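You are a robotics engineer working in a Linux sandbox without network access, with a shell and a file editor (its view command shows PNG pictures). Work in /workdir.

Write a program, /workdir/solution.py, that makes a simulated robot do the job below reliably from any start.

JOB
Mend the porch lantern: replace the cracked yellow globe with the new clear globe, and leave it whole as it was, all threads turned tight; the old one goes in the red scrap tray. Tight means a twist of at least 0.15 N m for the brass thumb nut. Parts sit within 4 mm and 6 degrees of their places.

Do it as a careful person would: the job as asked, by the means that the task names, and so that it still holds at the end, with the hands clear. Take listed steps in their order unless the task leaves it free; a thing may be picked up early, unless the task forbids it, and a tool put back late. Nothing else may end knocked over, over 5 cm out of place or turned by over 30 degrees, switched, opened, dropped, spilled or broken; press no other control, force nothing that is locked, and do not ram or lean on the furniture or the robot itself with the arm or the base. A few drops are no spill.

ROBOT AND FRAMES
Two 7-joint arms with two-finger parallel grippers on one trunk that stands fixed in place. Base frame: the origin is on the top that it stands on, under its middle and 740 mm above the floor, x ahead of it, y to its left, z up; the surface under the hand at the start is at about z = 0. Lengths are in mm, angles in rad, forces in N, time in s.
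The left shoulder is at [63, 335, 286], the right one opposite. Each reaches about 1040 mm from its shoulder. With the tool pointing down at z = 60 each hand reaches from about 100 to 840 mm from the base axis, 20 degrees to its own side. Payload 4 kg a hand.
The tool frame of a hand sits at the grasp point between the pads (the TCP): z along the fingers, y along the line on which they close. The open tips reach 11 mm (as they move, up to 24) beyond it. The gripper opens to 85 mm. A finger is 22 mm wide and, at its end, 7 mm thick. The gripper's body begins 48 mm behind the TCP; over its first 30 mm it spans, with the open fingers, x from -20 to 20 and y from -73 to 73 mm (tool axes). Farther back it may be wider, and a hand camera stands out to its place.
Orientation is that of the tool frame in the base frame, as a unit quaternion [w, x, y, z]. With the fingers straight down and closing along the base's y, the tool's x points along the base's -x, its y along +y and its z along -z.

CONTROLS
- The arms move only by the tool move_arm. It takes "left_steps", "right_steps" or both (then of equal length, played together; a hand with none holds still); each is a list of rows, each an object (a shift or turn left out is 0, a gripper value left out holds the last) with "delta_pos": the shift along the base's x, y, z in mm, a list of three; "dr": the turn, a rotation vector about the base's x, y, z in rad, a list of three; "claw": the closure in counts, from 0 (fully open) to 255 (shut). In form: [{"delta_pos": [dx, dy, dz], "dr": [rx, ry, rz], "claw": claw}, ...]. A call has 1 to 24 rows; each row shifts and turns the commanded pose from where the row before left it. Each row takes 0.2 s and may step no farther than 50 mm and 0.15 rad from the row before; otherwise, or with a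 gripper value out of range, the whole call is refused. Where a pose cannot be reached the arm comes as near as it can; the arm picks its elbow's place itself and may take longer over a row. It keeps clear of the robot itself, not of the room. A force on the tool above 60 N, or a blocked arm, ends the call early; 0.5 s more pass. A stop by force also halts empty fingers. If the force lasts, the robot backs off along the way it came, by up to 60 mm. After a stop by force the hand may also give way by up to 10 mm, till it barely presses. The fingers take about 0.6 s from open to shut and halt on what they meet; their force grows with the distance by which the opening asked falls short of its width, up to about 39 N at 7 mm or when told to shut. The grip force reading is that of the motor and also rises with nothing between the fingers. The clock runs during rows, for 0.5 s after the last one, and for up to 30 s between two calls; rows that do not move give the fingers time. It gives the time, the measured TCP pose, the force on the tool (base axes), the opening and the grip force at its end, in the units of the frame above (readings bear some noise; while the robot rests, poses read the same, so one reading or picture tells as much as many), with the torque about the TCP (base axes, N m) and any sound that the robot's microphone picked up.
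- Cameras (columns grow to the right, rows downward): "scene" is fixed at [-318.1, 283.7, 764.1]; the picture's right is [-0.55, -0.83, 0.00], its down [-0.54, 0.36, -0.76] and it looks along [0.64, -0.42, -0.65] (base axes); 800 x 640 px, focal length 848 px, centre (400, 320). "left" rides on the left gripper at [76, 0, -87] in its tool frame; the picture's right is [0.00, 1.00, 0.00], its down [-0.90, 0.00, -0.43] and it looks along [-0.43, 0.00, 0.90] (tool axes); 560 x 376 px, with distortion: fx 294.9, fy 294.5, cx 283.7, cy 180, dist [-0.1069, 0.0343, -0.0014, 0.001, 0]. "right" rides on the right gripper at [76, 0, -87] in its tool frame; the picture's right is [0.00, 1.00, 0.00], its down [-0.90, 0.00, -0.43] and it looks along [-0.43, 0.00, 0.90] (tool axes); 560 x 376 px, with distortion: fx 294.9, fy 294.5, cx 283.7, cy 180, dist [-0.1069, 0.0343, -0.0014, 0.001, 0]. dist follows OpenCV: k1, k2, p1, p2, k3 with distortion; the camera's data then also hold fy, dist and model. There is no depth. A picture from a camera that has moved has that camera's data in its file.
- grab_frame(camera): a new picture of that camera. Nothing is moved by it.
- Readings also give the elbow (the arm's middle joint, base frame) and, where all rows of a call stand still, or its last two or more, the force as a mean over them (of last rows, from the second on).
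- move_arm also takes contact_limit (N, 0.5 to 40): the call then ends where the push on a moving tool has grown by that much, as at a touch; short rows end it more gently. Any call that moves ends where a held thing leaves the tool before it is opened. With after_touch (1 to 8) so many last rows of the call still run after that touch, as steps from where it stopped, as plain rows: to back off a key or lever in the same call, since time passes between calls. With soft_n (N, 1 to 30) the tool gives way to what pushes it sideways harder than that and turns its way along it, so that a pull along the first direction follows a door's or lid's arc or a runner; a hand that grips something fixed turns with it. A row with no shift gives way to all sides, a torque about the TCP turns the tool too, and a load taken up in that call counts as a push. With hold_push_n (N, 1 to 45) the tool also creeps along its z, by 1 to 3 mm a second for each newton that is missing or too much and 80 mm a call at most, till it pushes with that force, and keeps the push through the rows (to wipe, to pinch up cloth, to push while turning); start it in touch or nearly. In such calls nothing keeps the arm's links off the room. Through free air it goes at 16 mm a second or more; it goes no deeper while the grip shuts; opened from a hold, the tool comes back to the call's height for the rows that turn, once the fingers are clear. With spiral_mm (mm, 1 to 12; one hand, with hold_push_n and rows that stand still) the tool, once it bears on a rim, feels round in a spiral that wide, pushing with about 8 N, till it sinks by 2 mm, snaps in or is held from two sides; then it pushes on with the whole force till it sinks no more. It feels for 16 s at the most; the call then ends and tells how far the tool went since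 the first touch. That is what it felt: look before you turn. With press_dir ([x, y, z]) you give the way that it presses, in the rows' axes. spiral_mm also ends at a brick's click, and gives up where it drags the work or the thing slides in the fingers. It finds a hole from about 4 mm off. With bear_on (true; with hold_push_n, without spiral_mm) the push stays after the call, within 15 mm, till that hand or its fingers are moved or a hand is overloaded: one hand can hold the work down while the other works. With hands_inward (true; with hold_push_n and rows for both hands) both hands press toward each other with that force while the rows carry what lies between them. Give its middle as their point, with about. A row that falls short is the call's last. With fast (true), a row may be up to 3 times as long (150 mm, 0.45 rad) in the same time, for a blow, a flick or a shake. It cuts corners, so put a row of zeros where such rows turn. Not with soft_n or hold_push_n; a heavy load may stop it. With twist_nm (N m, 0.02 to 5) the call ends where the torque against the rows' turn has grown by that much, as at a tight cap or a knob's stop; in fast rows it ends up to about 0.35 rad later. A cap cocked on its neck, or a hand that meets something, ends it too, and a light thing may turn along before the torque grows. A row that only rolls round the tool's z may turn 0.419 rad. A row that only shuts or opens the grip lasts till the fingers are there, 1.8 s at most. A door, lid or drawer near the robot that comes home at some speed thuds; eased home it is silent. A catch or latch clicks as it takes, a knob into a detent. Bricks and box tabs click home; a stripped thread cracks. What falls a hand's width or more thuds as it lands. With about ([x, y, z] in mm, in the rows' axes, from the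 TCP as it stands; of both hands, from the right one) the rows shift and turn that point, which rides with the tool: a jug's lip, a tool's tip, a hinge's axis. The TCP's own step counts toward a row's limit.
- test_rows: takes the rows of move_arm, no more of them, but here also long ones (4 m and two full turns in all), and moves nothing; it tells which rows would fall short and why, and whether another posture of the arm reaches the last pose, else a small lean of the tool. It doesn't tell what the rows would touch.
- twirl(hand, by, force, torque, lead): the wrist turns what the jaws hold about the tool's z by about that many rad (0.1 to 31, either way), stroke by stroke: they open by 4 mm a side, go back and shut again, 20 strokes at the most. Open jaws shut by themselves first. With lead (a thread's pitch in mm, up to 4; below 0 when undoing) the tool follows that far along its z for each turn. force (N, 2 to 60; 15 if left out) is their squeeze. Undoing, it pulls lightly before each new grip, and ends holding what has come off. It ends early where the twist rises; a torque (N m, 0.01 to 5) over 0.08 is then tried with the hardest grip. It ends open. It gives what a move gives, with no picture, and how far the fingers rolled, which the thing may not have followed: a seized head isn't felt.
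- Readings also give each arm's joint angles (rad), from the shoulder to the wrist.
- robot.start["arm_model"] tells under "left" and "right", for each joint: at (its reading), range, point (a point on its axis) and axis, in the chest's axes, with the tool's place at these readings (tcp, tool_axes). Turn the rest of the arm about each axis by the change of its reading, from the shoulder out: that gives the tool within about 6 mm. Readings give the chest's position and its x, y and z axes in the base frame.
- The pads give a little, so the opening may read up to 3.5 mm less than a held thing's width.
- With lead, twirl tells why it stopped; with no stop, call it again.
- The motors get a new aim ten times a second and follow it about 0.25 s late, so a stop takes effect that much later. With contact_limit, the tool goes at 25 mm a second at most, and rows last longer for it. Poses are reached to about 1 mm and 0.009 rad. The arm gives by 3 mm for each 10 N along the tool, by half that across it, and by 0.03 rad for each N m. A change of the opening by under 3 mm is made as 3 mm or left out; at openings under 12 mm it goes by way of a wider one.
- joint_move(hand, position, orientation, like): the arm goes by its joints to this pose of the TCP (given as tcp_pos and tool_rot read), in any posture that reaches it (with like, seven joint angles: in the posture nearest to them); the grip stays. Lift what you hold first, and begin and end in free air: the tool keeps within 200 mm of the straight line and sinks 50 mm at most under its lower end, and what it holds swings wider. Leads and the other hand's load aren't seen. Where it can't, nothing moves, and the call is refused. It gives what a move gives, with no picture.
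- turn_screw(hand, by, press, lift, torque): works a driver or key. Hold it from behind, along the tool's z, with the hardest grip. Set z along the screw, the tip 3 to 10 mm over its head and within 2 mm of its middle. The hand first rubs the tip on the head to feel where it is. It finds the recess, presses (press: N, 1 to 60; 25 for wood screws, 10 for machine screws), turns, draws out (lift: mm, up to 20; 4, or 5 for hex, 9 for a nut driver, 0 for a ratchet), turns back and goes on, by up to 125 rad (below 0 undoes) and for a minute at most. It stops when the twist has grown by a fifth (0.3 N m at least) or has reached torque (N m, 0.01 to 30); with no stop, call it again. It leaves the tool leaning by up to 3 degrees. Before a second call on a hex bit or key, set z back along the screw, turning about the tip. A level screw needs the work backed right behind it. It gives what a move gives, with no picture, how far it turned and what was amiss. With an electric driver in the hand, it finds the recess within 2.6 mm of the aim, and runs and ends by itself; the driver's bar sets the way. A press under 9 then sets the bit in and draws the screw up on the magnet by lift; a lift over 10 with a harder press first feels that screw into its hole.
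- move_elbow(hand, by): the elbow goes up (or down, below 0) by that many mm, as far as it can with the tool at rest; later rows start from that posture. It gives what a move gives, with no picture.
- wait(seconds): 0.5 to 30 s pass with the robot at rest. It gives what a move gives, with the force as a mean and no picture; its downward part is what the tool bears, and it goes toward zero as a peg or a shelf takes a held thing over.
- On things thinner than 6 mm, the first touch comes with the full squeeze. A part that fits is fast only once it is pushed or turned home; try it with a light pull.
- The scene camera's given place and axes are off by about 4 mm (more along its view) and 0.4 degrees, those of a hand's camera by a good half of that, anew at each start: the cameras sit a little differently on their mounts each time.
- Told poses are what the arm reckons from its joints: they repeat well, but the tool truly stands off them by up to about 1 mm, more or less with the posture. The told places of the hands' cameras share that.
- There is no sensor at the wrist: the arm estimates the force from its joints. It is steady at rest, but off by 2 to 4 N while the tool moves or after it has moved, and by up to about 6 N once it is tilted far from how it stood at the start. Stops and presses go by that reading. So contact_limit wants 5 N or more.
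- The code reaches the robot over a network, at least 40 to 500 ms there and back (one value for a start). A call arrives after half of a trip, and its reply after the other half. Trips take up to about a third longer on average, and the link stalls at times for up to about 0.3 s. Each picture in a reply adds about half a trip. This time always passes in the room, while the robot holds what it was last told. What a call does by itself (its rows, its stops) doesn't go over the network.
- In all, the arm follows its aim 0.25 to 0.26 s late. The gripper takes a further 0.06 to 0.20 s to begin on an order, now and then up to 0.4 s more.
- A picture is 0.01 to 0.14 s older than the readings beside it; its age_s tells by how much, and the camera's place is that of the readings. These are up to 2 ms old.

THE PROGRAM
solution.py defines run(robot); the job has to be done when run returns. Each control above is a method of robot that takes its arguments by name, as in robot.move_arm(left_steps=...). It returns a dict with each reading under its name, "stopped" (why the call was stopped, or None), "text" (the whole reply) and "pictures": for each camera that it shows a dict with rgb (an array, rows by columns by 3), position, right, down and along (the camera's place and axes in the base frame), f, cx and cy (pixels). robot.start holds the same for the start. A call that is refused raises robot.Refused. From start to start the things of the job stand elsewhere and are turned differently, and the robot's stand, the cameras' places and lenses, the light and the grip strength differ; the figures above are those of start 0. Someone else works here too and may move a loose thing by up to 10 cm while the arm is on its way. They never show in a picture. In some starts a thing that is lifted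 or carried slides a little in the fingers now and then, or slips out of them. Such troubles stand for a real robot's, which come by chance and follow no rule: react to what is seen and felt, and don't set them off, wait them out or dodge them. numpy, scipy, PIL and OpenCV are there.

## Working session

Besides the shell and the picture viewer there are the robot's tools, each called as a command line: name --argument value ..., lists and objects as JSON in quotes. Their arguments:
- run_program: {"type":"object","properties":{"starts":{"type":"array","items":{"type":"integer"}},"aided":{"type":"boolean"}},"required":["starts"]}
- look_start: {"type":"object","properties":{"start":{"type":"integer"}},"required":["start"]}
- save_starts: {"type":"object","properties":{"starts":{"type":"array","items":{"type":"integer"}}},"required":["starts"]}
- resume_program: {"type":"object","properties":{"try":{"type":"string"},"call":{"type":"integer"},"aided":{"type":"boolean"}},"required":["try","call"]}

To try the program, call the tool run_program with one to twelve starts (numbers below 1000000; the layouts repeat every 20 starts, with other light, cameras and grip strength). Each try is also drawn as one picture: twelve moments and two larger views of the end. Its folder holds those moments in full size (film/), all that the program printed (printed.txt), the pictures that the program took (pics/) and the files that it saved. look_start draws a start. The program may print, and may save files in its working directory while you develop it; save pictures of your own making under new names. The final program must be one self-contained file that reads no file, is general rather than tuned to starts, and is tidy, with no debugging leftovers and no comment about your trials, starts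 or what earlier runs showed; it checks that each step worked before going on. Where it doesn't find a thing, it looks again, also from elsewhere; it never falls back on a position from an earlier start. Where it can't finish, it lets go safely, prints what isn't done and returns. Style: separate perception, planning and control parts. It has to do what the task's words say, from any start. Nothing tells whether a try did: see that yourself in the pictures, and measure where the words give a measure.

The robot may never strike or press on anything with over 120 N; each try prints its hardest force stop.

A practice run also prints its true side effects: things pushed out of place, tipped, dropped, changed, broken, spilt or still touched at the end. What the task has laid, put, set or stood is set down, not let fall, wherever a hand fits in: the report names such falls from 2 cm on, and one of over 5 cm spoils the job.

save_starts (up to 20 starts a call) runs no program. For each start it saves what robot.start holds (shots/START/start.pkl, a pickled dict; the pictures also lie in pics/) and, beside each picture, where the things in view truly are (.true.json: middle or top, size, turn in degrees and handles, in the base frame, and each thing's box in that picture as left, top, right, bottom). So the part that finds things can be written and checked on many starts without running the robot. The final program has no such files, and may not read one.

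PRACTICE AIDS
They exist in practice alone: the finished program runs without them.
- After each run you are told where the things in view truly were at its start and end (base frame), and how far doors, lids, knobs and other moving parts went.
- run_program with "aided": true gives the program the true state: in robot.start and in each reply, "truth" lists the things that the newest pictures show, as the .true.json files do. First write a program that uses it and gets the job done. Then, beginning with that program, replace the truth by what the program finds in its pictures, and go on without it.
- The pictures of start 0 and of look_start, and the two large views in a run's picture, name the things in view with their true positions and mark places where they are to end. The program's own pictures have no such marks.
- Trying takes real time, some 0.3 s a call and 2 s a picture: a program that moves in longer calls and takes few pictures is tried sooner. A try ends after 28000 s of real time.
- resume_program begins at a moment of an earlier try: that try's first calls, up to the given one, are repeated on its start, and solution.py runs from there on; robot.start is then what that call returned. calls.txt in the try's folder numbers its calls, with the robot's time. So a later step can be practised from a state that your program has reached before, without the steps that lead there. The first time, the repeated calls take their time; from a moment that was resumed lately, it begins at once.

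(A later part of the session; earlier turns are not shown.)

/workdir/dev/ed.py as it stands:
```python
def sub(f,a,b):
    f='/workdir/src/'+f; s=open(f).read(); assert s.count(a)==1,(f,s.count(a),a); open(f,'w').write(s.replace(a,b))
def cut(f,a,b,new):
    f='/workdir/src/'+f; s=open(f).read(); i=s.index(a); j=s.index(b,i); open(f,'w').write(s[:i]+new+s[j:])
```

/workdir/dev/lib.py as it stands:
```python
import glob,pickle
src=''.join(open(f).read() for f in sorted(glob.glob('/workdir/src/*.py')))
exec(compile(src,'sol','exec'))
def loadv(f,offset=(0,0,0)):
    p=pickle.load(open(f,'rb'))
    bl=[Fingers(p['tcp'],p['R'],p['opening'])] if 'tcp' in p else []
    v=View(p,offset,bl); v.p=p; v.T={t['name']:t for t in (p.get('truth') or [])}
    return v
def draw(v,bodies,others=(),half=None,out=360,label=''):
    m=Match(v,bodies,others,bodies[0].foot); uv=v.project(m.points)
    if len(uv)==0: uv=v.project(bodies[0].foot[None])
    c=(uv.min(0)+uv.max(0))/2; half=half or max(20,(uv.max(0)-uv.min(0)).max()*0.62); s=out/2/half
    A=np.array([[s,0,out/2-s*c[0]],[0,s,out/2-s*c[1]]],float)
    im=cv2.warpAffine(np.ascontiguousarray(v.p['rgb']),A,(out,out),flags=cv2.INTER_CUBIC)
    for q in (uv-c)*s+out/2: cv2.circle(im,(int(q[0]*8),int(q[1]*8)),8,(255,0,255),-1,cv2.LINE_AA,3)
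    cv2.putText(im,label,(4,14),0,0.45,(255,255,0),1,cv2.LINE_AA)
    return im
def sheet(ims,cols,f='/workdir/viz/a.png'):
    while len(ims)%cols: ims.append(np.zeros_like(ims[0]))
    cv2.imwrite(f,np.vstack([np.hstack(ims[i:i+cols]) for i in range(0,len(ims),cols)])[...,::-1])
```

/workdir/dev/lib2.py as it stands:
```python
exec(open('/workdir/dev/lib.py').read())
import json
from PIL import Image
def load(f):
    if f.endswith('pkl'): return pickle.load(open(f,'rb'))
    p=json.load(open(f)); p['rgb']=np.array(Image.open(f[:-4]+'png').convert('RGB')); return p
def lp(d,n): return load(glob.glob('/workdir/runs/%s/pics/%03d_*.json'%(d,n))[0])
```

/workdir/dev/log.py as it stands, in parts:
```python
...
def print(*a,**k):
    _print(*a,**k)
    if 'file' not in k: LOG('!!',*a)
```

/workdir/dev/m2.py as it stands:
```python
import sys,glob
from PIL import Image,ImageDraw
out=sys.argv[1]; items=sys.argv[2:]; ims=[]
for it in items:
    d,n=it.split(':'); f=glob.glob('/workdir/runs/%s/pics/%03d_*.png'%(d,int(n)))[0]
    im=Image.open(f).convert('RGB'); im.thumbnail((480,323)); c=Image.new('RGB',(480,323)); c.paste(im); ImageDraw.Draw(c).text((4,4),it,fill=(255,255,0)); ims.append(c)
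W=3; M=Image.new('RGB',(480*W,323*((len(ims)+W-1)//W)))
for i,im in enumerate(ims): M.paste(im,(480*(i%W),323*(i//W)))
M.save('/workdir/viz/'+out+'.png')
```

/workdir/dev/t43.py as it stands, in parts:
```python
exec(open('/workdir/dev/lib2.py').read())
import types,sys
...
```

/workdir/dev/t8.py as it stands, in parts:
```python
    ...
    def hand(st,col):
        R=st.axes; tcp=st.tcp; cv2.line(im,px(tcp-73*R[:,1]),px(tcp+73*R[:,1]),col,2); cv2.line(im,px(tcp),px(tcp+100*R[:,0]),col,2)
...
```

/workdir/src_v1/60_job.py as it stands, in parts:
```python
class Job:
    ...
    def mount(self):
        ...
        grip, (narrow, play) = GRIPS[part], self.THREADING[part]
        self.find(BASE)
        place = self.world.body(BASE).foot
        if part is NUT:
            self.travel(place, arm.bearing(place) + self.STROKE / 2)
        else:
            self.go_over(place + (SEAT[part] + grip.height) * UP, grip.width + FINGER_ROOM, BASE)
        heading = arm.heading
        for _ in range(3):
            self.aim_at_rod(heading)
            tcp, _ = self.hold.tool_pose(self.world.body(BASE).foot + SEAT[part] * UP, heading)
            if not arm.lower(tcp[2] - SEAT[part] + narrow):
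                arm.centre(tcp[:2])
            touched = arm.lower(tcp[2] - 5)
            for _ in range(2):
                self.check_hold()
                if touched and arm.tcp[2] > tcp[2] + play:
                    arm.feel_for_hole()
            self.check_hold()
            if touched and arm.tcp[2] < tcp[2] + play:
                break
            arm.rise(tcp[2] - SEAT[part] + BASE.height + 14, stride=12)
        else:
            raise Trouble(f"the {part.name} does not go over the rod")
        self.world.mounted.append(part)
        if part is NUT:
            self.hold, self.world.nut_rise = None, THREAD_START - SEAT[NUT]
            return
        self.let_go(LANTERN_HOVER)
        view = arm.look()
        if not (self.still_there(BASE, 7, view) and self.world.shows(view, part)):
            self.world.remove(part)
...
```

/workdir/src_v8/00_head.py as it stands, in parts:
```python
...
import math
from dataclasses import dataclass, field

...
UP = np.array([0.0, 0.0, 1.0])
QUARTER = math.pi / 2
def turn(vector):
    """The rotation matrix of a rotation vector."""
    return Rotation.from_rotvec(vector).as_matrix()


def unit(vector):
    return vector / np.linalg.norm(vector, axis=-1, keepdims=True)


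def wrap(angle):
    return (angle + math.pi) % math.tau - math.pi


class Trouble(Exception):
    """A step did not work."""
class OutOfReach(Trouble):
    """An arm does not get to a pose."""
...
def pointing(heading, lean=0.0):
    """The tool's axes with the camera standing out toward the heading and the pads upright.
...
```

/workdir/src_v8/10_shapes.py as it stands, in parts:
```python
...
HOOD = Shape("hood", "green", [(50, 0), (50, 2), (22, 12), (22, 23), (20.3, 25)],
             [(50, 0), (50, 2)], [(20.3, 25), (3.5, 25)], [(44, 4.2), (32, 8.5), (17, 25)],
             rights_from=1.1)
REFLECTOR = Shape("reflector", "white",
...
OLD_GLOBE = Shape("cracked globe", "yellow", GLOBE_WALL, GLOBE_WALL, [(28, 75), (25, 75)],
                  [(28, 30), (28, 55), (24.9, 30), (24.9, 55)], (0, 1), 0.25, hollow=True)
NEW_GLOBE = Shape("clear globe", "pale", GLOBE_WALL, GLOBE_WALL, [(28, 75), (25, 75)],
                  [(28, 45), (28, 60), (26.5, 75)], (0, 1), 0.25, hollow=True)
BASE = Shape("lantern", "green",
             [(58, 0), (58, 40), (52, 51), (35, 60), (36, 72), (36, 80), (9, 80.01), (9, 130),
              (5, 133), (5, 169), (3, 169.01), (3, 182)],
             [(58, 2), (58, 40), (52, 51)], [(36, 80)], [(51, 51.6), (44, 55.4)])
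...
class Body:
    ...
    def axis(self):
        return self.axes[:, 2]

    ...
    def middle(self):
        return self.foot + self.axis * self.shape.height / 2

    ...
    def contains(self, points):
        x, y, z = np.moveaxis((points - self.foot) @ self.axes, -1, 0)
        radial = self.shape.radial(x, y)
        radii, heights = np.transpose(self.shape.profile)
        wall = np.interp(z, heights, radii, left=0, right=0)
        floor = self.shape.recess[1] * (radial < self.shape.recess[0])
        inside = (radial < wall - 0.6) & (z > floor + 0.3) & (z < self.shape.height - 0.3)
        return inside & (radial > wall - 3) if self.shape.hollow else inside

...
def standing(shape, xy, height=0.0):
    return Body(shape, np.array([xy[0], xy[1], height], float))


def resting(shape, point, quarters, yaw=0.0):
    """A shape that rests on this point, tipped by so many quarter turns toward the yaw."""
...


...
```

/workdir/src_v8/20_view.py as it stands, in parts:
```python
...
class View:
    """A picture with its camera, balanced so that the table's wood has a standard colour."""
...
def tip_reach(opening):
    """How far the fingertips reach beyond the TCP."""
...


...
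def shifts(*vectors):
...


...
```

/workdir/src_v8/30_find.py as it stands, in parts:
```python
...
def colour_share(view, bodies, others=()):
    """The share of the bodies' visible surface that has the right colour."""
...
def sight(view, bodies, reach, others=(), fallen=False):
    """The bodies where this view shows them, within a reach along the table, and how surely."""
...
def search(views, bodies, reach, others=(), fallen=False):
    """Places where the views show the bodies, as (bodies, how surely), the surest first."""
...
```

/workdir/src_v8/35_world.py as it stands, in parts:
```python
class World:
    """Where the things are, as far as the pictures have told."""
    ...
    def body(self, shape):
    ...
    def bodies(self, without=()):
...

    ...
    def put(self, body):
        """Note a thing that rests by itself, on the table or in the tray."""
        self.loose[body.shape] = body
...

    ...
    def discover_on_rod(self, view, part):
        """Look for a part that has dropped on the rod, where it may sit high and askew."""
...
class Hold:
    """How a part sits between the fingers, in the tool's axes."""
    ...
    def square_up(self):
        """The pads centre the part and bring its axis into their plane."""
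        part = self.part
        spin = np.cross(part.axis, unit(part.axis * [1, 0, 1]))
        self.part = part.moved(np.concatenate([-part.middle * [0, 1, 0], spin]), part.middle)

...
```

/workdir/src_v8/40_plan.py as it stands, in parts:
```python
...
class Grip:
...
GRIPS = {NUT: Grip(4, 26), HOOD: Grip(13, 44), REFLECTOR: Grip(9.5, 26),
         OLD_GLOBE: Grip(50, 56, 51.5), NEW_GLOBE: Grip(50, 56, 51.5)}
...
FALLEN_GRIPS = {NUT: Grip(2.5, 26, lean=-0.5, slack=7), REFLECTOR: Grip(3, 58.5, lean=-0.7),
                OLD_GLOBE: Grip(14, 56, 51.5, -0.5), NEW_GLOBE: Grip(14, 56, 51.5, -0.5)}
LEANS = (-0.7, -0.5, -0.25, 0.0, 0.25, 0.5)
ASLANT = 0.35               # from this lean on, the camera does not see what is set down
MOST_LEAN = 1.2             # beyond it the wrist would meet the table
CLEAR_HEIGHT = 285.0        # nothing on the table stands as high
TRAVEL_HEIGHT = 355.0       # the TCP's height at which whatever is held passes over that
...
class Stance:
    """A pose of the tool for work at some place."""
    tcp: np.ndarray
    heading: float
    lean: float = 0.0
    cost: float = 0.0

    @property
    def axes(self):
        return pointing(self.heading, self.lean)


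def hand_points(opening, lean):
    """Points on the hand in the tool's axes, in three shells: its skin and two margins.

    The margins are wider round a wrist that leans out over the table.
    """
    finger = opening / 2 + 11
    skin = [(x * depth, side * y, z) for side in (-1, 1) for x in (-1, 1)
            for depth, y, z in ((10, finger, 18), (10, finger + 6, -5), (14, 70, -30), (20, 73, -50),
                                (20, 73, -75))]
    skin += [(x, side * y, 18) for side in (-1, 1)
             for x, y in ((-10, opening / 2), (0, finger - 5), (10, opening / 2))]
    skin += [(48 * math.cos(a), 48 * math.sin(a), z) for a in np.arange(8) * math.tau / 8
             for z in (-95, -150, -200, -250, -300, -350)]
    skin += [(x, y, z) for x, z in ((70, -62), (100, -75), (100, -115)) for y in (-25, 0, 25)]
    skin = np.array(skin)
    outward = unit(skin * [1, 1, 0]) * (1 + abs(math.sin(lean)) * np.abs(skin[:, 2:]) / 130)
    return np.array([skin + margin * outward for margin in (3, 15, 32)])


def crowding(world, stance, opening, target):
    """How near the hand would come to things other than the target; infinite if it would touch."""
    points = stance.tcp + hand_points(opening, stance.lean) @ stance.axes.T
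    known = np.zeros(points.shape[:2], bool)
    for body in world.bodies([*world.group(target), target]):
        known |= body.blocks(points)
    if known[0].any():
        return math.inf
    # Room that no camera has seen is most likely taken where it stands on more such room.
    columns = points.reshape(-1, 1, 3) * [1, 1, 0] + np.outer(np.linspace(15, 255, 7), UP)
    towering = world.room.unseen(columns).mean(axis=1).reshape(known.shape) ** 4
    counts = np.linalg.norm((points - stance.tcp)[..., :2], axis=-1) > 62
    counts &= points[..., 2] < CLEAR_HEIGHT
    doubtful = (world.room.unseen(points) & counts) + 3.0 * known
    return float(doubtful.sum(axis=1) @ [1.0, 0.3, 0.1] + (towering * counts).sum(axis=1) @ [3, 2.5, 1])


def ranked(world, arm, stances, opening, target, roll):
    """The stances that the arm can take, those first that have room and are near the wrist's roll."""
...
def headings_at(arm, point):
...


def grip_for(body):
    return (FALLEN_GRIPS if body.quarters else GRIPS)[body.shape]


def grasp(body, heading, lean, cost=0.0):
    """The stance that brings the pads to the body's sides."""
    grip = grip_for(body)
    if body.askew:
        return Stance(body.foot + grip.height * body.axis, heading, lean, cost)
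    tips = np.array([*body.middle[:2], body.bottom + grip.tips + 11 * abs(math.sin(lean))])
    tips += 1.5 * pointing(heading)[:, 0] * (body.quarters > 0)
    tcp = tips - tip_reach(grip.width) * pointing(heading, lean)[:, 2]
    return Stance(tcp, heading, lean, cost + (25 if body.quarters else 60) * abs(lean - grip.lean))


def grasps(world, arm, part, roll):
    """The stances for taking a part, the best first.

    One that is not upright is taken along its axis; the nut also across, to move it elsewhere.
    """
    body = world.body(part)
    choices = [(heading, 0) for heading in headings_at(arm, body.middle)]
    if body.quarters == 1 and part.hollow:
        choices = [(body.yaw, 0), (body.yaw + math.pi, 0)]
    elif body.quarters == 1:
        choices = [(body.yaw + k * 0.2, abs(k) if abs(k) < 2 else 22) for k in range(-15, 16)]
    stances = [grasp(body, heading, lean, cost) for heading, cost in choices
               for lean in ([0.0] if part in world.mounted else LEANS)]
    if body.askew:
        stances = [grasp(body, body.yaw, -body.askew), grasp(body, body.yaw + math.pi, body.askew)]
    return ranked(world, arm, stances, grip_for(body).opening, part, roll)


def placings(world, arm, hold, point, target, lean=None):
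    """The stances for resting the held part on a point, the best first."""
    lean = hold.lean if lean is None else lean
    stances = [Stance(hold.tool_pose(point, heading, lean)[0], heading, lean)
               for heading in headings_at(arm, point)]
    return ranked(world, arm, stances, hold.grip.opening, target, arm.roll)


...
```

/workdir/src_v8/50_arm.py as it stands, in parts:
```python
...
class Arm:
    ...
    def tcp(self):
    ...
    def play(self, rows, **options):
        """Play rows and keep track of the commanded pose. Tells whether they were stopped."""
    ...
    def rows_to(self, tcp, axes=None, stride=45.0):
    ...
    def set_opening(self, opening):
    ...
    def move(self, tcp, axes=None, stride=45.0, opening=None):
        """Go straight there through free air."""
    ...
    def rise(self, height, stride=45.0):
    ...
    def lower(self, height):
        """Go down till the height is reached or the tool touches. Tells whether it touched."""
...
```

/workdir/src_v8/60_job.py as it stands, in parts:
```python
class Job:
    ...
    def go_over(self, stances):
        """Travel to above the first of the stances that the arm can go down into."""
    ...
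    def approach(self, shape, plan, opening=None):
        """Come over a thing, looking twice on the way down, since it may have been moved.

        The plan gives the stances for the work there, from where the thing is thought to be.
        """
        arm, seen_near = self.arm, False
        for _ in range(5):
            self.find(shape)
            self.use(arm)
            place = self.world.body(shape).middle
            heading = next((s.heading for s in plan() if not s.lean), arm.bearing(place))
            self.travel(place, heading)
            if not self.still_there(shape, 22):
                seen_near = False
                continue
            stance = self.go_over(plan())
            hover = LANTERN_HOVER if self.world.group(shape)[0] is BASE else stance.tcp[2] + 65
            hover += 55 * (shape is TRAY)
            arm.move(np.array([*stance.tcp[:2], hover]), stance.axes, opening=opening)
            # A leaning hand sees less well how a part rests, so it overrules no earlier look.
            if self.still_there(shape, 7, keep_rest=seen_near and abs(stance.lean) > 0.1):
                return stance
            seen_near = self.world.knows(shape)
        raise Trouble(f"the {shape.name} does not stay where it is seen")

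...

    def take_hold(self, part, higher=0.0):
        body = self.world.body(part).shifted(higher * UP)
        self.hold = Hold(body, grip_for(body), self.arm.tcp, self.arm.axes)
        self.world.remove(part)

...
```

View /workdir/viz/a.png

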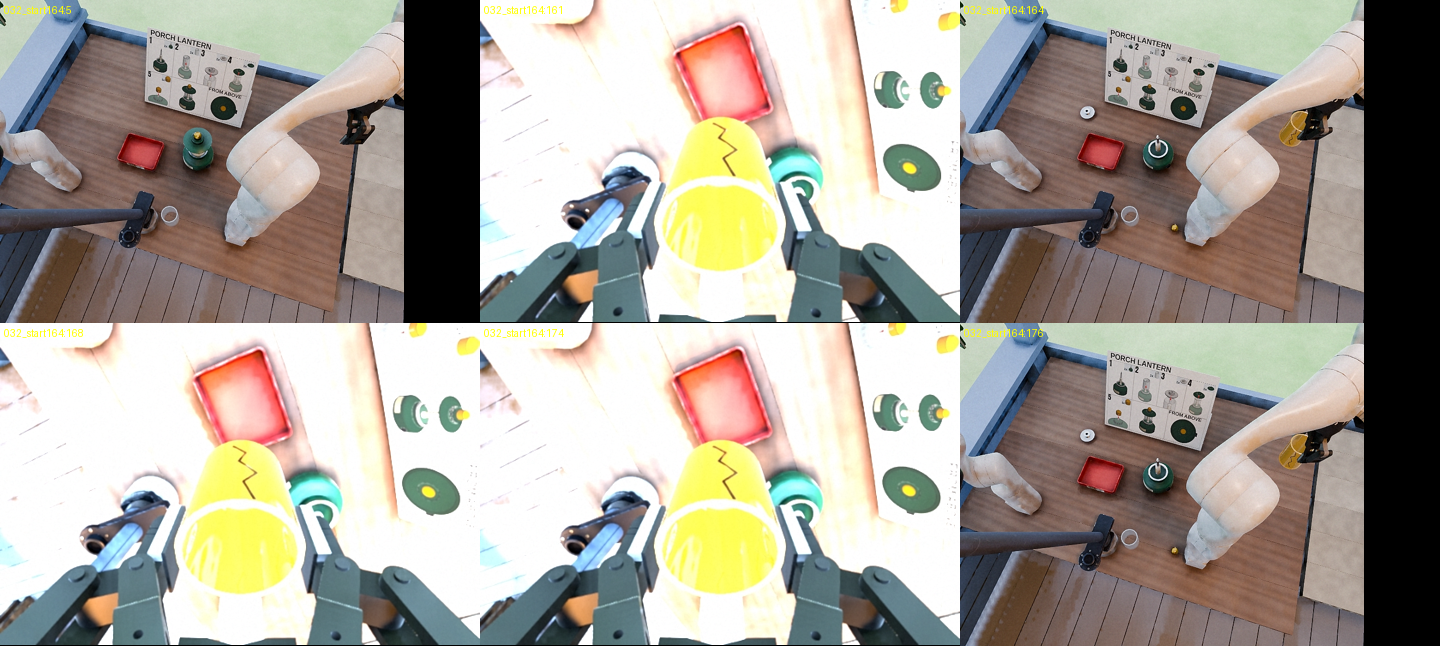

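View /workdir/viz/b.png

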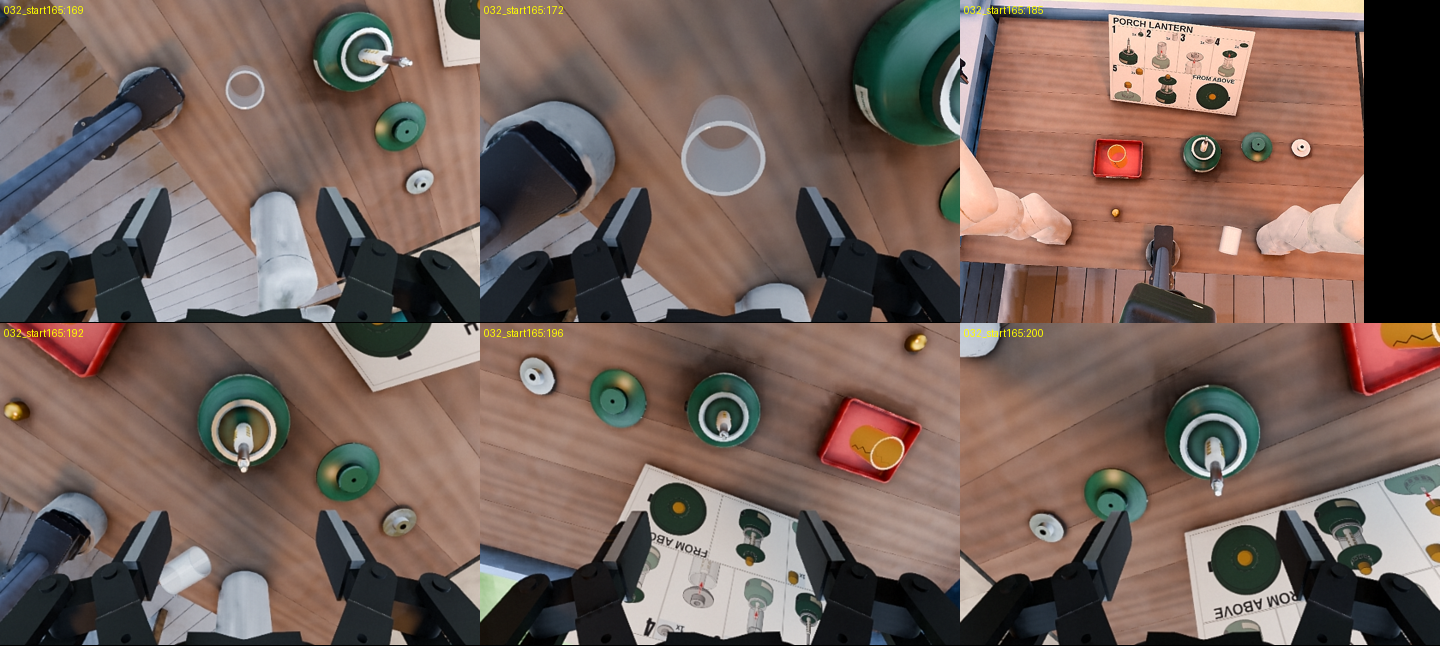

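```bash
cd /workdir; cat > dev/t44.py <<'E'
import glob,numpy as np,collections,os
from PIL import Image
def st(f):
    a=np.asarray(Image.open(f).convert('RGB'))[::4,::4]; return (a.min(2)>=250).mean(), (a.max(2)>=253).mean(), np.median(a[...,1])
print(' '.join('%s:%.2f/%d'%(os.path.basename(f)[:5],st(f)[0],st(f)[2]) for f in sorted(glob.glob('runs/032_start164/pics/*.png'))))
for d in sorted(glob.glob('runs/0[23][0-9]_start*')):
    fs=sorted(glob.glob(d+'/pics/*.png'))
    if len(fs)<30: continue
    r=[(os.path.basename(f)[:5],)+st(f) for f in fs]
    bad=[(n,round(w,2),round(c,2)) for n,w,c,m in r if c>0.3]
    dark=[(n,int(m)) for n,w,c,m in r if m<45]
    if bad or dark: print(d,len(fs),'over',len(bad),bad[:5],'dark',len(dark),dark[:4])
E
time python3 dev/t44.py
```

```text
000_l:0.00/119 000_r:0.68/255 000_s:0.00/110 005_s:0.00/113 006_l:0.00/115 007_r:0.46/254 010_r:0.41/254 013_r:0.33/253 014_r:0.23/244 017_r:0.31/244 020_r:0.48/254 023_r:0.24/229 030_r:0.23/225 036_r:0.31/239 042_r:0.22/222 048_r:0.28/235 054_r:0.40/253 060_r:0.33/243 066_r:0.16/213 072_r:0.29/235 081_s:0.00/113 082_l:0.00/107 083_r:0.44/254 086_r:0.43/254 089_r:0.31/253 099_r:0.40/254 105_r:0.47/254 113_r:0.29/247 117_s:0.00/113 118_l:0.00/121 119_r:0.64/254 121_r:0.34/254 123_r:0.54/254 126_r:0.44/254 129_r:0.25/238 139_r:0.57/254 145_r:0.70/255 149_r:0.25/245 153_r:0.34/253 161_r:0.45/254 164_s:0.00/113 165_l:0.00/106 166_r:0.52/254 168_r:0.50/254 170_s:0.00/113 171_l:0.00/111 172_r:0.38/254 174_r:0.43/254 176_s:0.00/113 177_l:0.00/117 178_r:0.43/254 180_r:0.40/254 182_r:0.47/254 184_r:0.28/246 187_r:0.52/254 189_r:0.44/254 191_r:0.36/254 198_s:0.00/113 199_l:0.00/107 200_r:0.39/254 202_r:0.26/251 204_r:0.57/254 208_l:0.00/104 210_l:0.00/97 213_r:0.26/252 216_r:0.51/254 219_l:0.00/110 221_l:0.00/111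 224_s:0.00/113 225_l:0.00/111 226_r:0.59/254 228_r:0.37/254 230_r:0.46/254 233_l:0.00/101 236_l:0.00/104 239_r:0.23/246 241_r:0.43/254 244_l:0.00/123 247_l:0.00/116 250_s:0.00/113 251_l:0.00/112 252_r:0.40/254 254_r:0.32/253 256_r:0.47/254 259_l:0.00/111 261_l:0.00/99 265_r:0.36/254 267_r:0.45/254 270_l:0.00/119 272_l:0.00/108
runs/026_start144 56 over 1 [('000_l', np.float64(0.28), np.float64(0.37))] dark 0 []
runs/032_start164 90 over 58 [('000_r', np.float64(0.68), np.float64(0.79)), ('007_r', np.float64(0.46), np.float64(0.74)), ('010_r', np.float64(0.41), np.float64(0.72)), ('013_r', np.float64(0.33), np.float64(0.67)), ('014_r', np.float64(0.23), np.float64(0.63))] dark 0 []
real	0m56.960s
user	0m51.849s
sys	0m1.948s
```

```bash
cd /workdir; cat > dev/t45.py <<'E'
exec(open('/workdir/dev/lib2.py').read())
v=View(lp('032_start165',192))
w=World(np.array([(0,0),(63,335),(63,-335)])); w.mounted=[]; w.put(standing(BASE,(317,-110)))
s,r=sight(v,[w.body(BASE)],10); print(s[0].foot,r); w.put(s[0])
_fit=fit
def fit(*a,**k):
    r=_fit(*a,**k); print('fit',r[0][0].foot.round(1),r[0][0].axis.round(2),round(r[1],2),colour_share(v,r[0],w.bodies())); return r
w.discover_on_rod(v,NEW_GLOBE); print([m.name for m in w.mounted],w.rise)
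E
python3 dev/t45.py; grep -h "ONROD" runs/*/log.txt | awk '{print $2,$3,$(NF-2),$(NF-1),$NF}' | sort | uniq -c | sort -k2 | head -80
```

```text
[ 316.4463734  -109.87707954    0.        ] 0.7323652711452221
fit [ 315.8 -101.9   57.1] [0.16 0.02 0.99] 0.81 0.42377153038978577
['clear globe'] 0.0
      1 brass thumb False 0.0 0.03
      1 brass thumb False 0.0 0.07
      1 brass thumb False 0.0 0.08
      4 brass thumb False 0.0 0.09
      1 brass thumb False 0.0 0.1
      6 brass thumb False 0.0 0.12
      1 brass thumb False 0.0 0.17
      1 brass thumb False 0.0 0.31
      1 brass thumb True 0.0 0.78
      1 brass thumb True 6.0 0.7
      1 brass thumb True 6.0 0.71
      1 brass thumb True 6.0 0.76
      1 brass thumb True 6.0 0.78
      6 clear globe False 0.0 0.0
      3 cracked globe True 0.0 0.8
      1 cracked globe True 0.0 0.82
      3 cracked globe True 0.0 0.83
      1 cracked globe True 0.0 0.84
      4 cracked globe True 0.0 0.85
      1 cracked globe True 1.2 0.84
      1 cracked globe True 2.1 0.83
      2 hood False False 0.0 0.42
      3 hood False False 0.0 0.43
      1 hood False False 0.0 0.44
      2 hood False False 0.0 0.47
      2 hood False False 0.0 0.48
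      2 hood False False 0.0 0.49
      1 hood False False 0.0 0.5
      1 hood False False 0.0 0.53
      1 hood True True 0.0 0.7
      1 hood True True 0.5 0.65
      1 hood True True 1.1 0.72
      1 hood True True 1.5 0.65
      1 hood True True 3.7 0.67
      1 hood True True 4.2 0.67
      1 reflector False False 0.0 0.76
      9 reflector False False 0.0 0.77
      4 reflector True True 0.0 0.77
      4 reflector True True 0.0 0.78
      1 reflector True True 0.0 0.8
      1 reflector True True 0.0 0.84
      1 reflector True True 0.0 0.85
      1 reflector True True 0.4 0.79
      1 reflector True True 2.6 0.8
```

```bash
cd /workdir; ls runs/032_start171/pics | grep png | tr '\n' ' ' | sed 's/.png//g'; cat dev/xr.py | head -40; cat dev/x12.py | head -40; cat dev/seg.sh; cat > dev/t46.py <<'E'
exec(open('/workdir/dev/lib2.py').read())
import os
P=np.array([345,300,20.])
v=View(lp('032_start171',0)) 
out=[]
for f in sorted(glob.glob('runs/032_start171/pics/*.json')):
    n=int(os.path.basename(f)[:3])
    if n<100: continue
    p=json.load(open(f))
    if 'scene' in f and not out:
        v=View(load(f)); r=search([v],[standing(HOOD,(300,300))],200); print([(b[0].foot.round(),round(s,2)) for b,s in r]); out=[1]; P=r[0][0][0].foot
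for f in sorted(glob.glob('runs/032_start171/pics/*.json')):
    n=int(os.path.basename(f)[:3]); p=json.load(open(f))
    if n>100 and 'scene' not in f:
        d=P-np.array(p['position']); 
        if unit(d)@np.array(p['along'])>0.8: print(os.path.basename(f),round(np.linalg.norm(d)),end='; ')
E
python3 dev/t46.py
```

```text
000_left 000_right 000_scene 005_scene 006_left 007_right 010_left 013_left 014_left 017_left 020_left 023_left 030_left 036_left 042_left 048_left 054_left 060_left 066_left 072_left 079_left 085_left 090_left 094_left 105_scene 106_left 107_right 109_left 112_left 122_left 129_left 135_right 138_right 139_right 141_right 146_right 149_right 158_right 162_right 163_right 170_right 176_left 179_left 189_left 197_left 201_left 204_left 215_left 222_left 227_left 230_left 234_scene 235_left 236_right 238_right 240_right 244_left 246_scene 247_left 248_right 250_right 252_right 255_left 258_left 261_right 263_right 266_left 269_left 273_left 277_scene 278_left 279_right 281_right 283_right 286_left 289_left 292_right 294_right 297_left 300_left 304_left 308_scene 309_left 310_right 312_right 314_right 317_left 319_left 323_right 325_right 328_left 330_left 334_left MODEL={'left': {'at': [0.49044, 0.08465, -0.10001, 1.39068, 0.00838, 1.66592, 2.55132], 'range': [[-3.05433, 3.05433], [-2.19911, 2.19911], [-3.05433, 3.05433], [0.03491, 2.53073], [-3.05433, 3.05433], [-2.04204, 2.04204], [-3.05433, 3.05433]], 'point': [[60.0, 330.0, -128.3], [62.5, 334.7, 0.0], [81.2, 332.0, 209.7], [93.4, 318.3, 419.3], [262.3, 197.7, 439.4], [349.8, 138.9, 449.5], [349.8, 138.7, 282.1]], 'axis': [[0.0, 0.0, -1.0], [0.4711, 0.8821, 0.0], [0.0745, -0.0398, 0.9964], [0.5565, 0.8308, -0.0084], [0.8275, -0.5533, 0.0958], [0.5559, 0.8313, 0.0], [0.0006, -0.0005, -1.0]], 'slides':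 [False, False, False, False, False, False, False], 'tcp': [349.9, 138.6, 140.0], 'tool_axes': [[-1.0, -0.0008, -0.0006], [-0.0008, 1.0, -0.0005], [0.0006, -0.0005, -1.0]]}, 'right': {'at': [0.70372, -0.07138, 0.22166, 1.5769, 0.01868, 1.63415, 2.66128], 'range': [[-3.05433, 3.05433], [-2.19911, 2.19911], [-3.05433, 3.05433], [0.03491, 2.53073], [-3.05433, 3.05433], [-2.04204, 2.04204], [-3.05433, 3.05433]], 'point': [[60.0, -330.0, -128.3], [63.5, -334.1, 0.0], [56.2, -348.7, 209.9], [41.8, -352.7, 419.8], [223.2, -250.7, 433.2], [316.8, -201.6, 439.9], [316.9, -201.9, 272.4]], 'axis': [[0.0, 0.0, 1.0], [-0.6471, 0.7624, 0.0], [0.0544, 0.0461, -0.9975], [-0.4641, 0.8857, 0.0157], [-0.8845, -0.4623, -0.0635], [-0.4631, 0.8863, -0.003], [-0.0015, 0.0026, 1.0]], 'slides': [False, False, False, False, False, False, False], 'tcp': [317.2, -202.3, 130.4], 'tool_axes': [[-1.0, -0.0011, -0.0015], [-0.0011, 1.0, -0.0026], [0.0015, -0.0026, -1.0]]}}

CASES={
 (87,-192):dict(run='013_start77',hand=0,base=(234.7,29.3),off=[[1.6,-0.8,2.0],[2.0,-0.9,0.9]],mounted=[],step=4,fallen=[NUT,OLD_GLOBE],
   loose=[(TRAY,(239.5,201.8),-1.57),(NUT,(292.4,-150.1),0),(HOOD,(332.3,-250.8),0),(REFLECTOR,(332.8,-391.4),0),(OLD_GLOBE,(239.2,201.4),0),(NEW_GLOBE,(87.2,-192.2),0)],first=lambda j:j.still_there(NEW_GLOBE,7)),
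 (187,-50):dict(run='013_start61',hand=0,base=(187.4,-49.0),off=[[-2.7,2.3,2.4],None],mounted=[OLD_GLOBE,REFLECTOR],step=1,fallen=[HOOD],
   loose=[(TRAY,(282,148),-1.57),(NUT,(306.7,-190.6),0),(NEW_GLOBE,(307,19),0)],first=lambda j:j.world.discover_on_rod(j.arm.look(),HOOD),last=3),
 (154,-12):dict(run='014_start79',hand=0,base=(153.9,-12.1),off=[[0,-1.7,2.4],None],mounted=[NEW_GLOBE,REFLECTOR,HOOD],step=7,fallen=[NUT],
   loose=[(TRAY,(290.1,154.9),-1.57),(OLD_GLOBE,(290,154),0),(NUT,(368,93),0)],first=lambda j:None),
}
def run(robot):
    robot.start['arm_model']=MODEL
    c=CASES[min(CASES,key=lambda k:math.dist(k,robot.start['left_tcp_pos'][:2]))]
    j=Job(robot); w=j.world; j.arm=j.arms[c['hand']]
    for a,o in zip(j.arms,c['off']):
        if o: a.camera_offset,a.calibrated=np.array(o),True
    for n in (3,4,5): w.room.add(View(_pk.load(open('/workdir/runs/%s/p%03d.pkl'%(c['run'],n),'rb'))))
    w.mounted=list(c['mounted']); w.put(standing(BASE,c['base'])); w.fallen=set(c['fallen'])
    for s,xy,yaw in c['loose']: w.put(resting(s,np.array([*xy,0.]),0,yaw))
    try:
        c['first'](j)
        for st in STEPS[c['step']:c.get('last',c['step']+1)]: j.bring(*st[1:])
    except Exception: LOG(_tb.format_exc()); _print(_tb.format_exc()[-600:])
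    j.stand_down()
# make every park look for room first, except in the layout where that happens by itself
_park=Job.park
def park(self):
    room=self.world.room; saved=list(room.masks)
    natural=math.dist(self.world.body(BASE).foot[:2],(188,-125))<8 if self.world.knows(BASE) else True
    if not natural: room.masks=[saved[1+self.arms.index(self.arm)]]
    n=len(room.masks); name=self.hold.shape.name; shape=self.hold.shape
    try: _park(self)
    finally:
        print('park',name,self.arm.hand,'looked' if len(room.masks)>n else 'known',_v(self.world.body(shape).foot,0) if self.world.knows(shape) else None)
        if not natural: room.masks=saved+room.masks[n:]
Job.park=park
#!/bin/bash
# seg.sh run/start from to [grep]
sed -n "$2,$3p" /workdir/runs/${1/\//_start}/log.txt | grep -E "${4:-.}" | sed -E 's/ F\[/ [/; s/ T-?[0-9.]+ / /; s/ q-?[0-9.]+,-?[0-9.]+ e[0-9]+//; s/brass thumb //g; s/ [0-9]+s / /; s/  *$//' | cut -c1-${W:-150}
[(array([367., 294.,   0.]), 0.58)]
106_left.json 619; 107_right.json 1010; 109_left.json 631; 112_left.json 562; 122_left.json 725; 141_right.json 576; 176_left.json 746; 189_left.json 574; 197_left.json 562; 201_left.json 725; 215_left.json 553; 222_left.json 563; 227_left.json 447; 230_left.json 198; 235_left.json 618; 236_right.json 1010; 244_left.json 665; 247_left.json 618; 248_right.json 1010; 255_left.json 494; 258_left.json 462; 266_left.json 448; 269_left.json 474; 273_left.json 571; 278_left.json 618; 279_right.json 1010; 286_left.json 494; 289_left.json 462; 297_left.json 448; 300_left.json 475; 304_left.json 571; 309_left.json 618; 310_right.json 1010; 317_left.json 495; 319_left.json 462; 328_left.json 448; 330_left.json 475; 334_left.json 571; 
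```

```bash
cd /workdir; A=032_start171; python3 dev/m2.py a $A:227 $A:230 $A:258 $A:266 $A:269 $A:105; python3 - <<'E'
from PIL import Image
im=Image.open('/workdir/runs/032_start171/pics/230_left.png'); im.resize((1120,752),Image.LANCZOS).save('/workdir/viz/b.png')
E
```

```text
(no output)
```

View /workdir/viz/a.png

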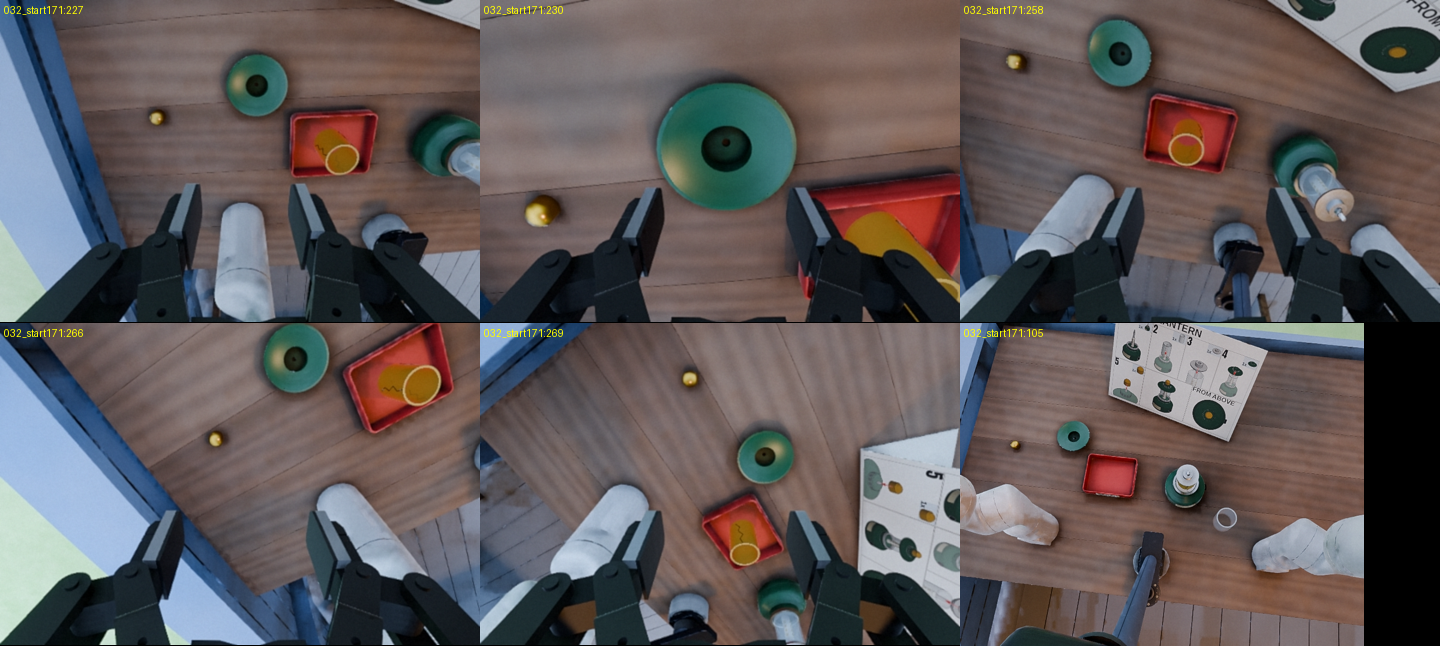

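```bash
cd /workdir; cat > dev/e7.py <<'E'
exec(open('/workdir/dev/ed.py').read())
# hood upside down: shape
sub('10_shapes.py','''             [(50, 0), (50, 2)], [(20.3, 25), (3.5, 25)], [(44, 4.2), (32, 8.5), (17, 25)],
             rights_from=1.1)''','''             [(50, 0), (50, 2)], [(20.3, 25), (3.5, 25), (19, 10)], [(44, 4.2), (32, 8.5), (17, 25)],
             (0, 2), 1.1, recess=(49, 10.5))''')
sub('10_shapes.py','''        floor = self.shape.recess[1] * (radial < self.shape.recess[0])
''','''        floor = self.shape.recess[1] * (radial < self.shape.recess[0]) * (self.quarters > 0)
''')
# planning
sub('40_plan.py','''                OLD_GLOBE: Grip(14, 56, 51.5, -0.5), NEW_GLOBE: Grip(14, 56, 51.5, -0.5)}
''','''                OLD_GLOBE: Grip(14, 56, 51.5, -0.5), NEW_GLOBE: Grip(14, 56, 51.5, -0.5)}
END_GRIP = Grip(34, 75, 70.5)   # on the two rims of a lying globe whose sides are not free
BRIM_OPENING, BRIM_DEPTH = 22.0, 15.0   # for the brim of a hood that lies upside down
BRIM_SLOPE = 0.35
''')
sub('40_plan.py','''    cost: float = 0.0

    @property
    def axes(self):
        return pointing(self.heading, self.lean)


def hand_points(opening, lean):''','''    cost: float = 0.0
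    sway: float = 0.0       # swings the fingers to the right of the heading, one under the other

    @property
    def axes(self):
        return pointing(self.heading, self.lean) @ turn([-self.sway, 0, 0])

    @property
    def slant(self):
        return math.hypot(self.lean, self.sway)

    @property
    def ahead(self):
        """The level way in which the fingers point when they slant."""
        return unit(self.axes[:, 2] * [1, 1, 0])


def hand_points(opening, slant):''')
sub('40_plan.py','(1 + abs(math.sin(lean)) * np.abs','(1 + math.sin(slant) * np.abs')
sub('40_plan.py','hand_points(opening, stance.lean)','hand_points(opening, stance.slant)')
sub('40_plan.py','''def grip_for(body):
    return (FALLEN_GRIPS if body.quarters else GRIPS)[body.shape]
''','''def grip_for(body, heading):
    if body.quarters == 1 and body.shape.hollow and abs(math.sin(heading - body.yaw)) > 0.7:
        return END_GRIP
    return (FALLEN_GRIPS if body.quarters else GRIPS)[body.shape]
''')
sub('40_plan.py','''    grip = grip_for(body)
    if body.askew:
        return Stance(''','''    grip = grip_for(body, heading)
    if body.askew:
        return Stance(''')
cut('40_plan.py','def grasps(world','def placings(','''def brim_grasp(hood, heading, sway):
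    """The stance with one finger under the brim of the upturned hood and one over it."""
    stance = Stance(hood.foot - UP, heading, sway=sway)
    _, y, z = stance.axes.T
    stance.tcp += (BRIM_DEPTH - tip_reach(0)) * z + math.copysign(3, sway) * y
    stance.tcp -= HOOD.radius * stance.ahead
    return stance


def brim_placings(world, arm, point, side):
    """The stances that prop the hood, held by its brim, on this point with its top up."""
    stances = []
    for heading, sway in itertools.product(headings_at(arm, point), (1.2, 1.0)):
        stance = Stance(point, heading, cost=40 * (1.2 - sway), sway=math.copysign(sway, side))
        tilt = QUARTER - sway + BRIM_SLOPE
        brim = HOOD.radius * ((1 - 2 * math.cos(tilt)) * stance.ahead + 2 * math.sin(tilt) * UP)
        stance.tcp = point + brim + (BRIM_DEPTH - tip_reach(0)) * stance.axes[:, 2]
        stances.append(stance)
    return ranked(world, arm, stances, BRIM_OPENING, HOOD, arm.roll)


def grasps(world, arm, part, roll):
    """The stances for taking a part, the best first.

    One that is not upright is taken along its axis; if need be across, to move it elsewhere.
    """
    body = world.body(part)
    headings = headings_at(arm, body.middle)
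    if part is HOOD and body.quarters:
        stances = [brim_grasp(body, heading, sway) for heading in headings for sway in (-0.78, 0.78)]
        return ranked(world, arm, stances, BRIM_OPENING, part, roll)
    choices = [(heading, 0) for heading in headings]
    if body.quarters == 1 and part.hollow:
        choices = [(body.yaw + k * QUARTER, 22 * (k % 2)) for k in range(4)]
    elif body.quarters == 1:
        choices = [(body.yaw + k * 0.2, abs(k) if abs(k) < 2 else 22) for k in range(-15, 16)]
    stances = [grasp(body, heading, lean, cost) for heading, cost in choices
               for lean in ([0.0] if part in world.mounted else LEANS)]
    if body.askew:
        stances = [grasp(body, body.yaw, -body.askew), grasp(body, body.yaw + math.pi, body.askew)]
    return ranked(world, arm, stances, part, roll)


''')
E
python3 dev/e7.py; grep -n "ranked(\|\.opening\|grip_for" src/40_plan.py src/60_job.py
```

```text
src/40_plan.py:99:def ranked(world, arm, stances, opening, target, roll):
src/40_plan.py:117:def grip_for(body, heading):
src/40_plan.py:125:    grip = grip_for(body, heading)
src/40_plan.py:152:    return ranked(world, arm, stances, BRIM_OPENING, HOOD, arm.roll)
src/40_plan.py:164:        return ranked(world, arm, stances, BRIM_OPENING, part, roll)
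src/40_plan.py:174:    return ranked(world, arm, stances, part, roll)
src/40_plan.py:182:    return ranked(world, arm, stances, hold.grip.opening, target, arm.roll)
src/60_job.py:187:        stance = self.approach(part, plan, grip_for(world.body(part)).opening)
src/60_job.py:193:        stance, grip = grasp(body, stance.heading, stance.lean), grip_for(body)
src/60_job.py:195:        arm.move(np.array([*stance.tcp[:2], top + 32]), stance.axes, opening=grip.opening)
src/60_job.py:210:        self.hold = Hold(body, grip_for(body), self.arm.tcp, self.arm.axes)
src/60_job.py:234:        self.arm.set_opening(grip.opening)
src/60_job.py:406:        self.arm.set_opening(GRIPS[NUT].opening)
src/60_job.py:474:        arm.set_opening(max(arm.opening + 14 * arm.squeezes, GRIPS[part].opening))
```

```bash
cd /workdir; cat > dev/e8.py <<'E'
exec(open('/workdir/dev/ed.py').read())
P='40_plan.py'; J='60_job.py'
sub(P,'''    sway: float = 0.0       # swings''','''    opening: float = BRIM_OPENING
    sway: float = 0.0       # swings''')
sub(P,'def crowding(world, stance, opening, target):','def crowding(world, stance, target):')
sub(P,'hand_points(opening, stance.slant)','hand_points(stance.opening, stance.slant)')
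sub(P,'def ranked(world, arm, stances, opening, target, roll):','def ranked(world, arm, stances, target, roll):')
sub(P,'crowding(world, stance, opening, target)','crowding(world, stance, target)')
sub(P,'grip.height * body.axis, heading, lean, cost)','grip.height * body.axis, heading, lean, cost, grip.opening)')
sub(P,'''    return Stance(tcp, heading, lean, cost + (25 if body.quarters else 60) * abs(lean - grip.lean))
''','''    cost += (25 if body.quarters else 60) * abs(lean - grip.lean)
    return Stance(tcp, heading, lean, cost, grip.opening)
''')
sub(P,'stances, BRIM_OPENING, HOOD, arm.roll)','stances, HOOD, arm.roll)')
sub(P,'stances, BRIM_OPENING, part, roll)','stances, part, roll)')
sub(P,'''heading, lean)[0], heading, lean)
''','''heading, lean)[0], heading, lean, opening=hold.grip.opening)
''')
sub(P,'stances, hold.grip.opening, target, arm.roll)','stances, target, arm.roll)')
sub(J,'''keep_rest=seen_near and abs(stance.lean) > 0.1)''','''keep_rest=seen_near and stance.slant > 0.1)''')
sub(J,'''        stance = self.approach(part, plan, grip_for(world.body(part)).opening)
        body = world.body(part)
        if body.quarters == 1:
            # Go by the axis as it is now seen; the pads then turn it along the hand's heading.
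            stance.heading += np.clip(wrap(2 * (body.yaw - stance.heading)) / 2, -0.15, 0.15)
            world.put(resting(part, body.middle, 1, stance.heading))
        stance, grip = grasp(body, stance.heading, stance.lean), grip_for(body)
''','''        for _ in range(3):
            stance = self.approach(part, plan, GRIPS[part].opening)
            if not stance.sway:
                break
            self.turn_hood_over(stance)
        else:
            raise Trouble("the hood stays upside down")
        body = world.body(part)
        grip = grip_for(body, stance.heading)
        if body.quarters == 1:
            # Go by the axis as it is now seen; the pads then turn it square to the hand.
            across = QUARTER * (grip is END_GRIP)
            stance.heading += np.clip(wrap(2 * (body.yaw - across - stance.heading)) / 2, -0.15, 0.15)
            world.put(resting(part, body.middle, 1, stance.heading + across))
        stance = grasp(body, stance.heading, stance.lean)
''')
sub(J,'Hold(body, grip_for(body), self.arm.tcp','Hold(body, grip_for(body, self.arm.heading), self.arm.tcp')
sub(J,'''    def take_hold(self''','''    def turn_hood_over(self, stance):
        """Pinch the upturned hood's brim, swing it round, prop it on the table and draw the hand out."""
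        arm, hood = self.arm, self.world.body(HOOD)
        place = np.array([*hood.middle[:2], hood.bottom])
        taking = brim_grasp(hood, stance.heading, stance.sway)
        proppings = brim_placings(self.world, arm, place, -stance.sway)
        if not proppings:
            raise OutOfReach(f"the {arm.hand} hand has no room to turn the hood over")
        arm.move(taking.tcp - 30 * taking.axes[:, 2], taking.axes, opening=BRIM_OPENING)
        arm.play(arm.rows_to(taking.tcp, stride=10), contact_limit=6.0)
        if math.dist(arm.tcp, taking.tcp) > 6:
            self.world.bumps.append((taking.tcp, taking.heading))
            raise Trouble("the fingers met something beside the hood")
        arm.set_opening(0)
        if arm.opening < 1:
            raise Trouble("the fingers did not close on the hood's brim")
        arm.rise(taking.tcp[2] + 90, stride=12)
        try:
            laying = self.go_over(proppings)
        except OutOfReach:
            laying = self.go_over([taking])
        arm.move(laying.tcp + 80 * UP, laying.axes)
        arm.move(laying.tcp + 15 * UP)
        arm.lower(laying.tcp[2] - 4)
        arm.set_opening(BRIM_OPENING)
        arm.move(arm.tcp - 55 * laying.ahead + 8 * UP, replace(laying, sway=0.6 * laying.sway).axes)
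        self.world.put(standing(HOOD, place))

    def take_hold(self''')
sub('00_head.py','import dataclass, field','import dataclass, field, replace')
W='35_world.py'
sub(W,'''        """The pads centre the part and bring its axis into their plane."""
        part = self.part
        spin = np.cross(part.axis, unit(part.axis * [1, 0, 1]))
''','''        """The pads centre the part and bring its axis into their plane, or square to it."""
        part = self.part
        spin = np.cross(part.axis, unit(part.axis * ([0, 1, 0] if self.by_ends else [1, 0, 1])))
''')
sub(W,'''    @property
    def lean(self):
        """The lean of the tool at which the part is upright."""
        x, _, z = self.part.axis
        return wrap(math.atan2(x, -z) - QUARTER) + QUARTER
''','''    @property
    def by_ends(self):
        return abs(self.part.axis[1]) > 0.9

    @property
    def lean(self):
        """The lean of the tool at which the part is upright; held by its ends, it stays lying."""
        x, _, z = self.part.axis
        return QUARTER if self.by_ends else wrap(math.atan2(x, -z) - QUARTER) + QUARTER
''')
E
python3 dev/e8.py; cat > dev/t47.py <<'E'
exec(open('/workdir/dev/lib2.py').read())
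import os,re,time
# upside-down hood
def rate(v,xy,others=()):
    out=[]
    for q in (0,2):
        b=resting(HOOD,np.array([*xy,0.]),q); (s,),r=fit(v,[b],shifts([22,0,0],[0,22,0]),others); out.append((s.middle[:2].round(),round(r,2),round(colour_share(v,[s],others),2)))
    return out
for n in (105,106,227,230,234,258,266,269):
    v=View(lp('032_start171',n)); print(n,rate(v,(360,290)))
v=View(lp('032_start171',230)); ims=[]
for q in (0,2):
    b=resting(HOOD,np.array([360,290,0.]),q); s,r=fit(v,[b],shifts([22,0,0],[0,22,0])); v.p=lp('032_start171',230); ims.append(draw(v,s,out=480))
sheet(ims,2)
E
python3 dev/t47.py
```

```text
105 [(array([367., 294.]), 0.58, 1.0), (array([358., 287.]), 0.81, 1.0)]
106 [(array([349., 293.]), 0.54, 0.81), (array([350., 289.]), 0.73, 0.92)]
227 [(array([352., 291.]), 0.53, 0.95), (array([351., 291.]), 0.76, 0.92)]
230 [(array([352., 288.]), 0.32, 0.97), (array([351., 290.]), 0.71, 0.94)]
234 [(array([367., 295.]), 0.59, 1.0), (array([358., 287.]), 0.81, 1.0)]
258 [(array([353., 288.]), 0.52, 0.98), (array([352., 290.]), 0.79, 0.96)]
266 [(array([351., 291.]), 0.53, 0.82), (array([351., 293.]), 0.76, 0.91)]
269 [(array([352., 282.]), 0.51, 0.79), (array([351., 289.]), 0.73, 0.92)]
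```

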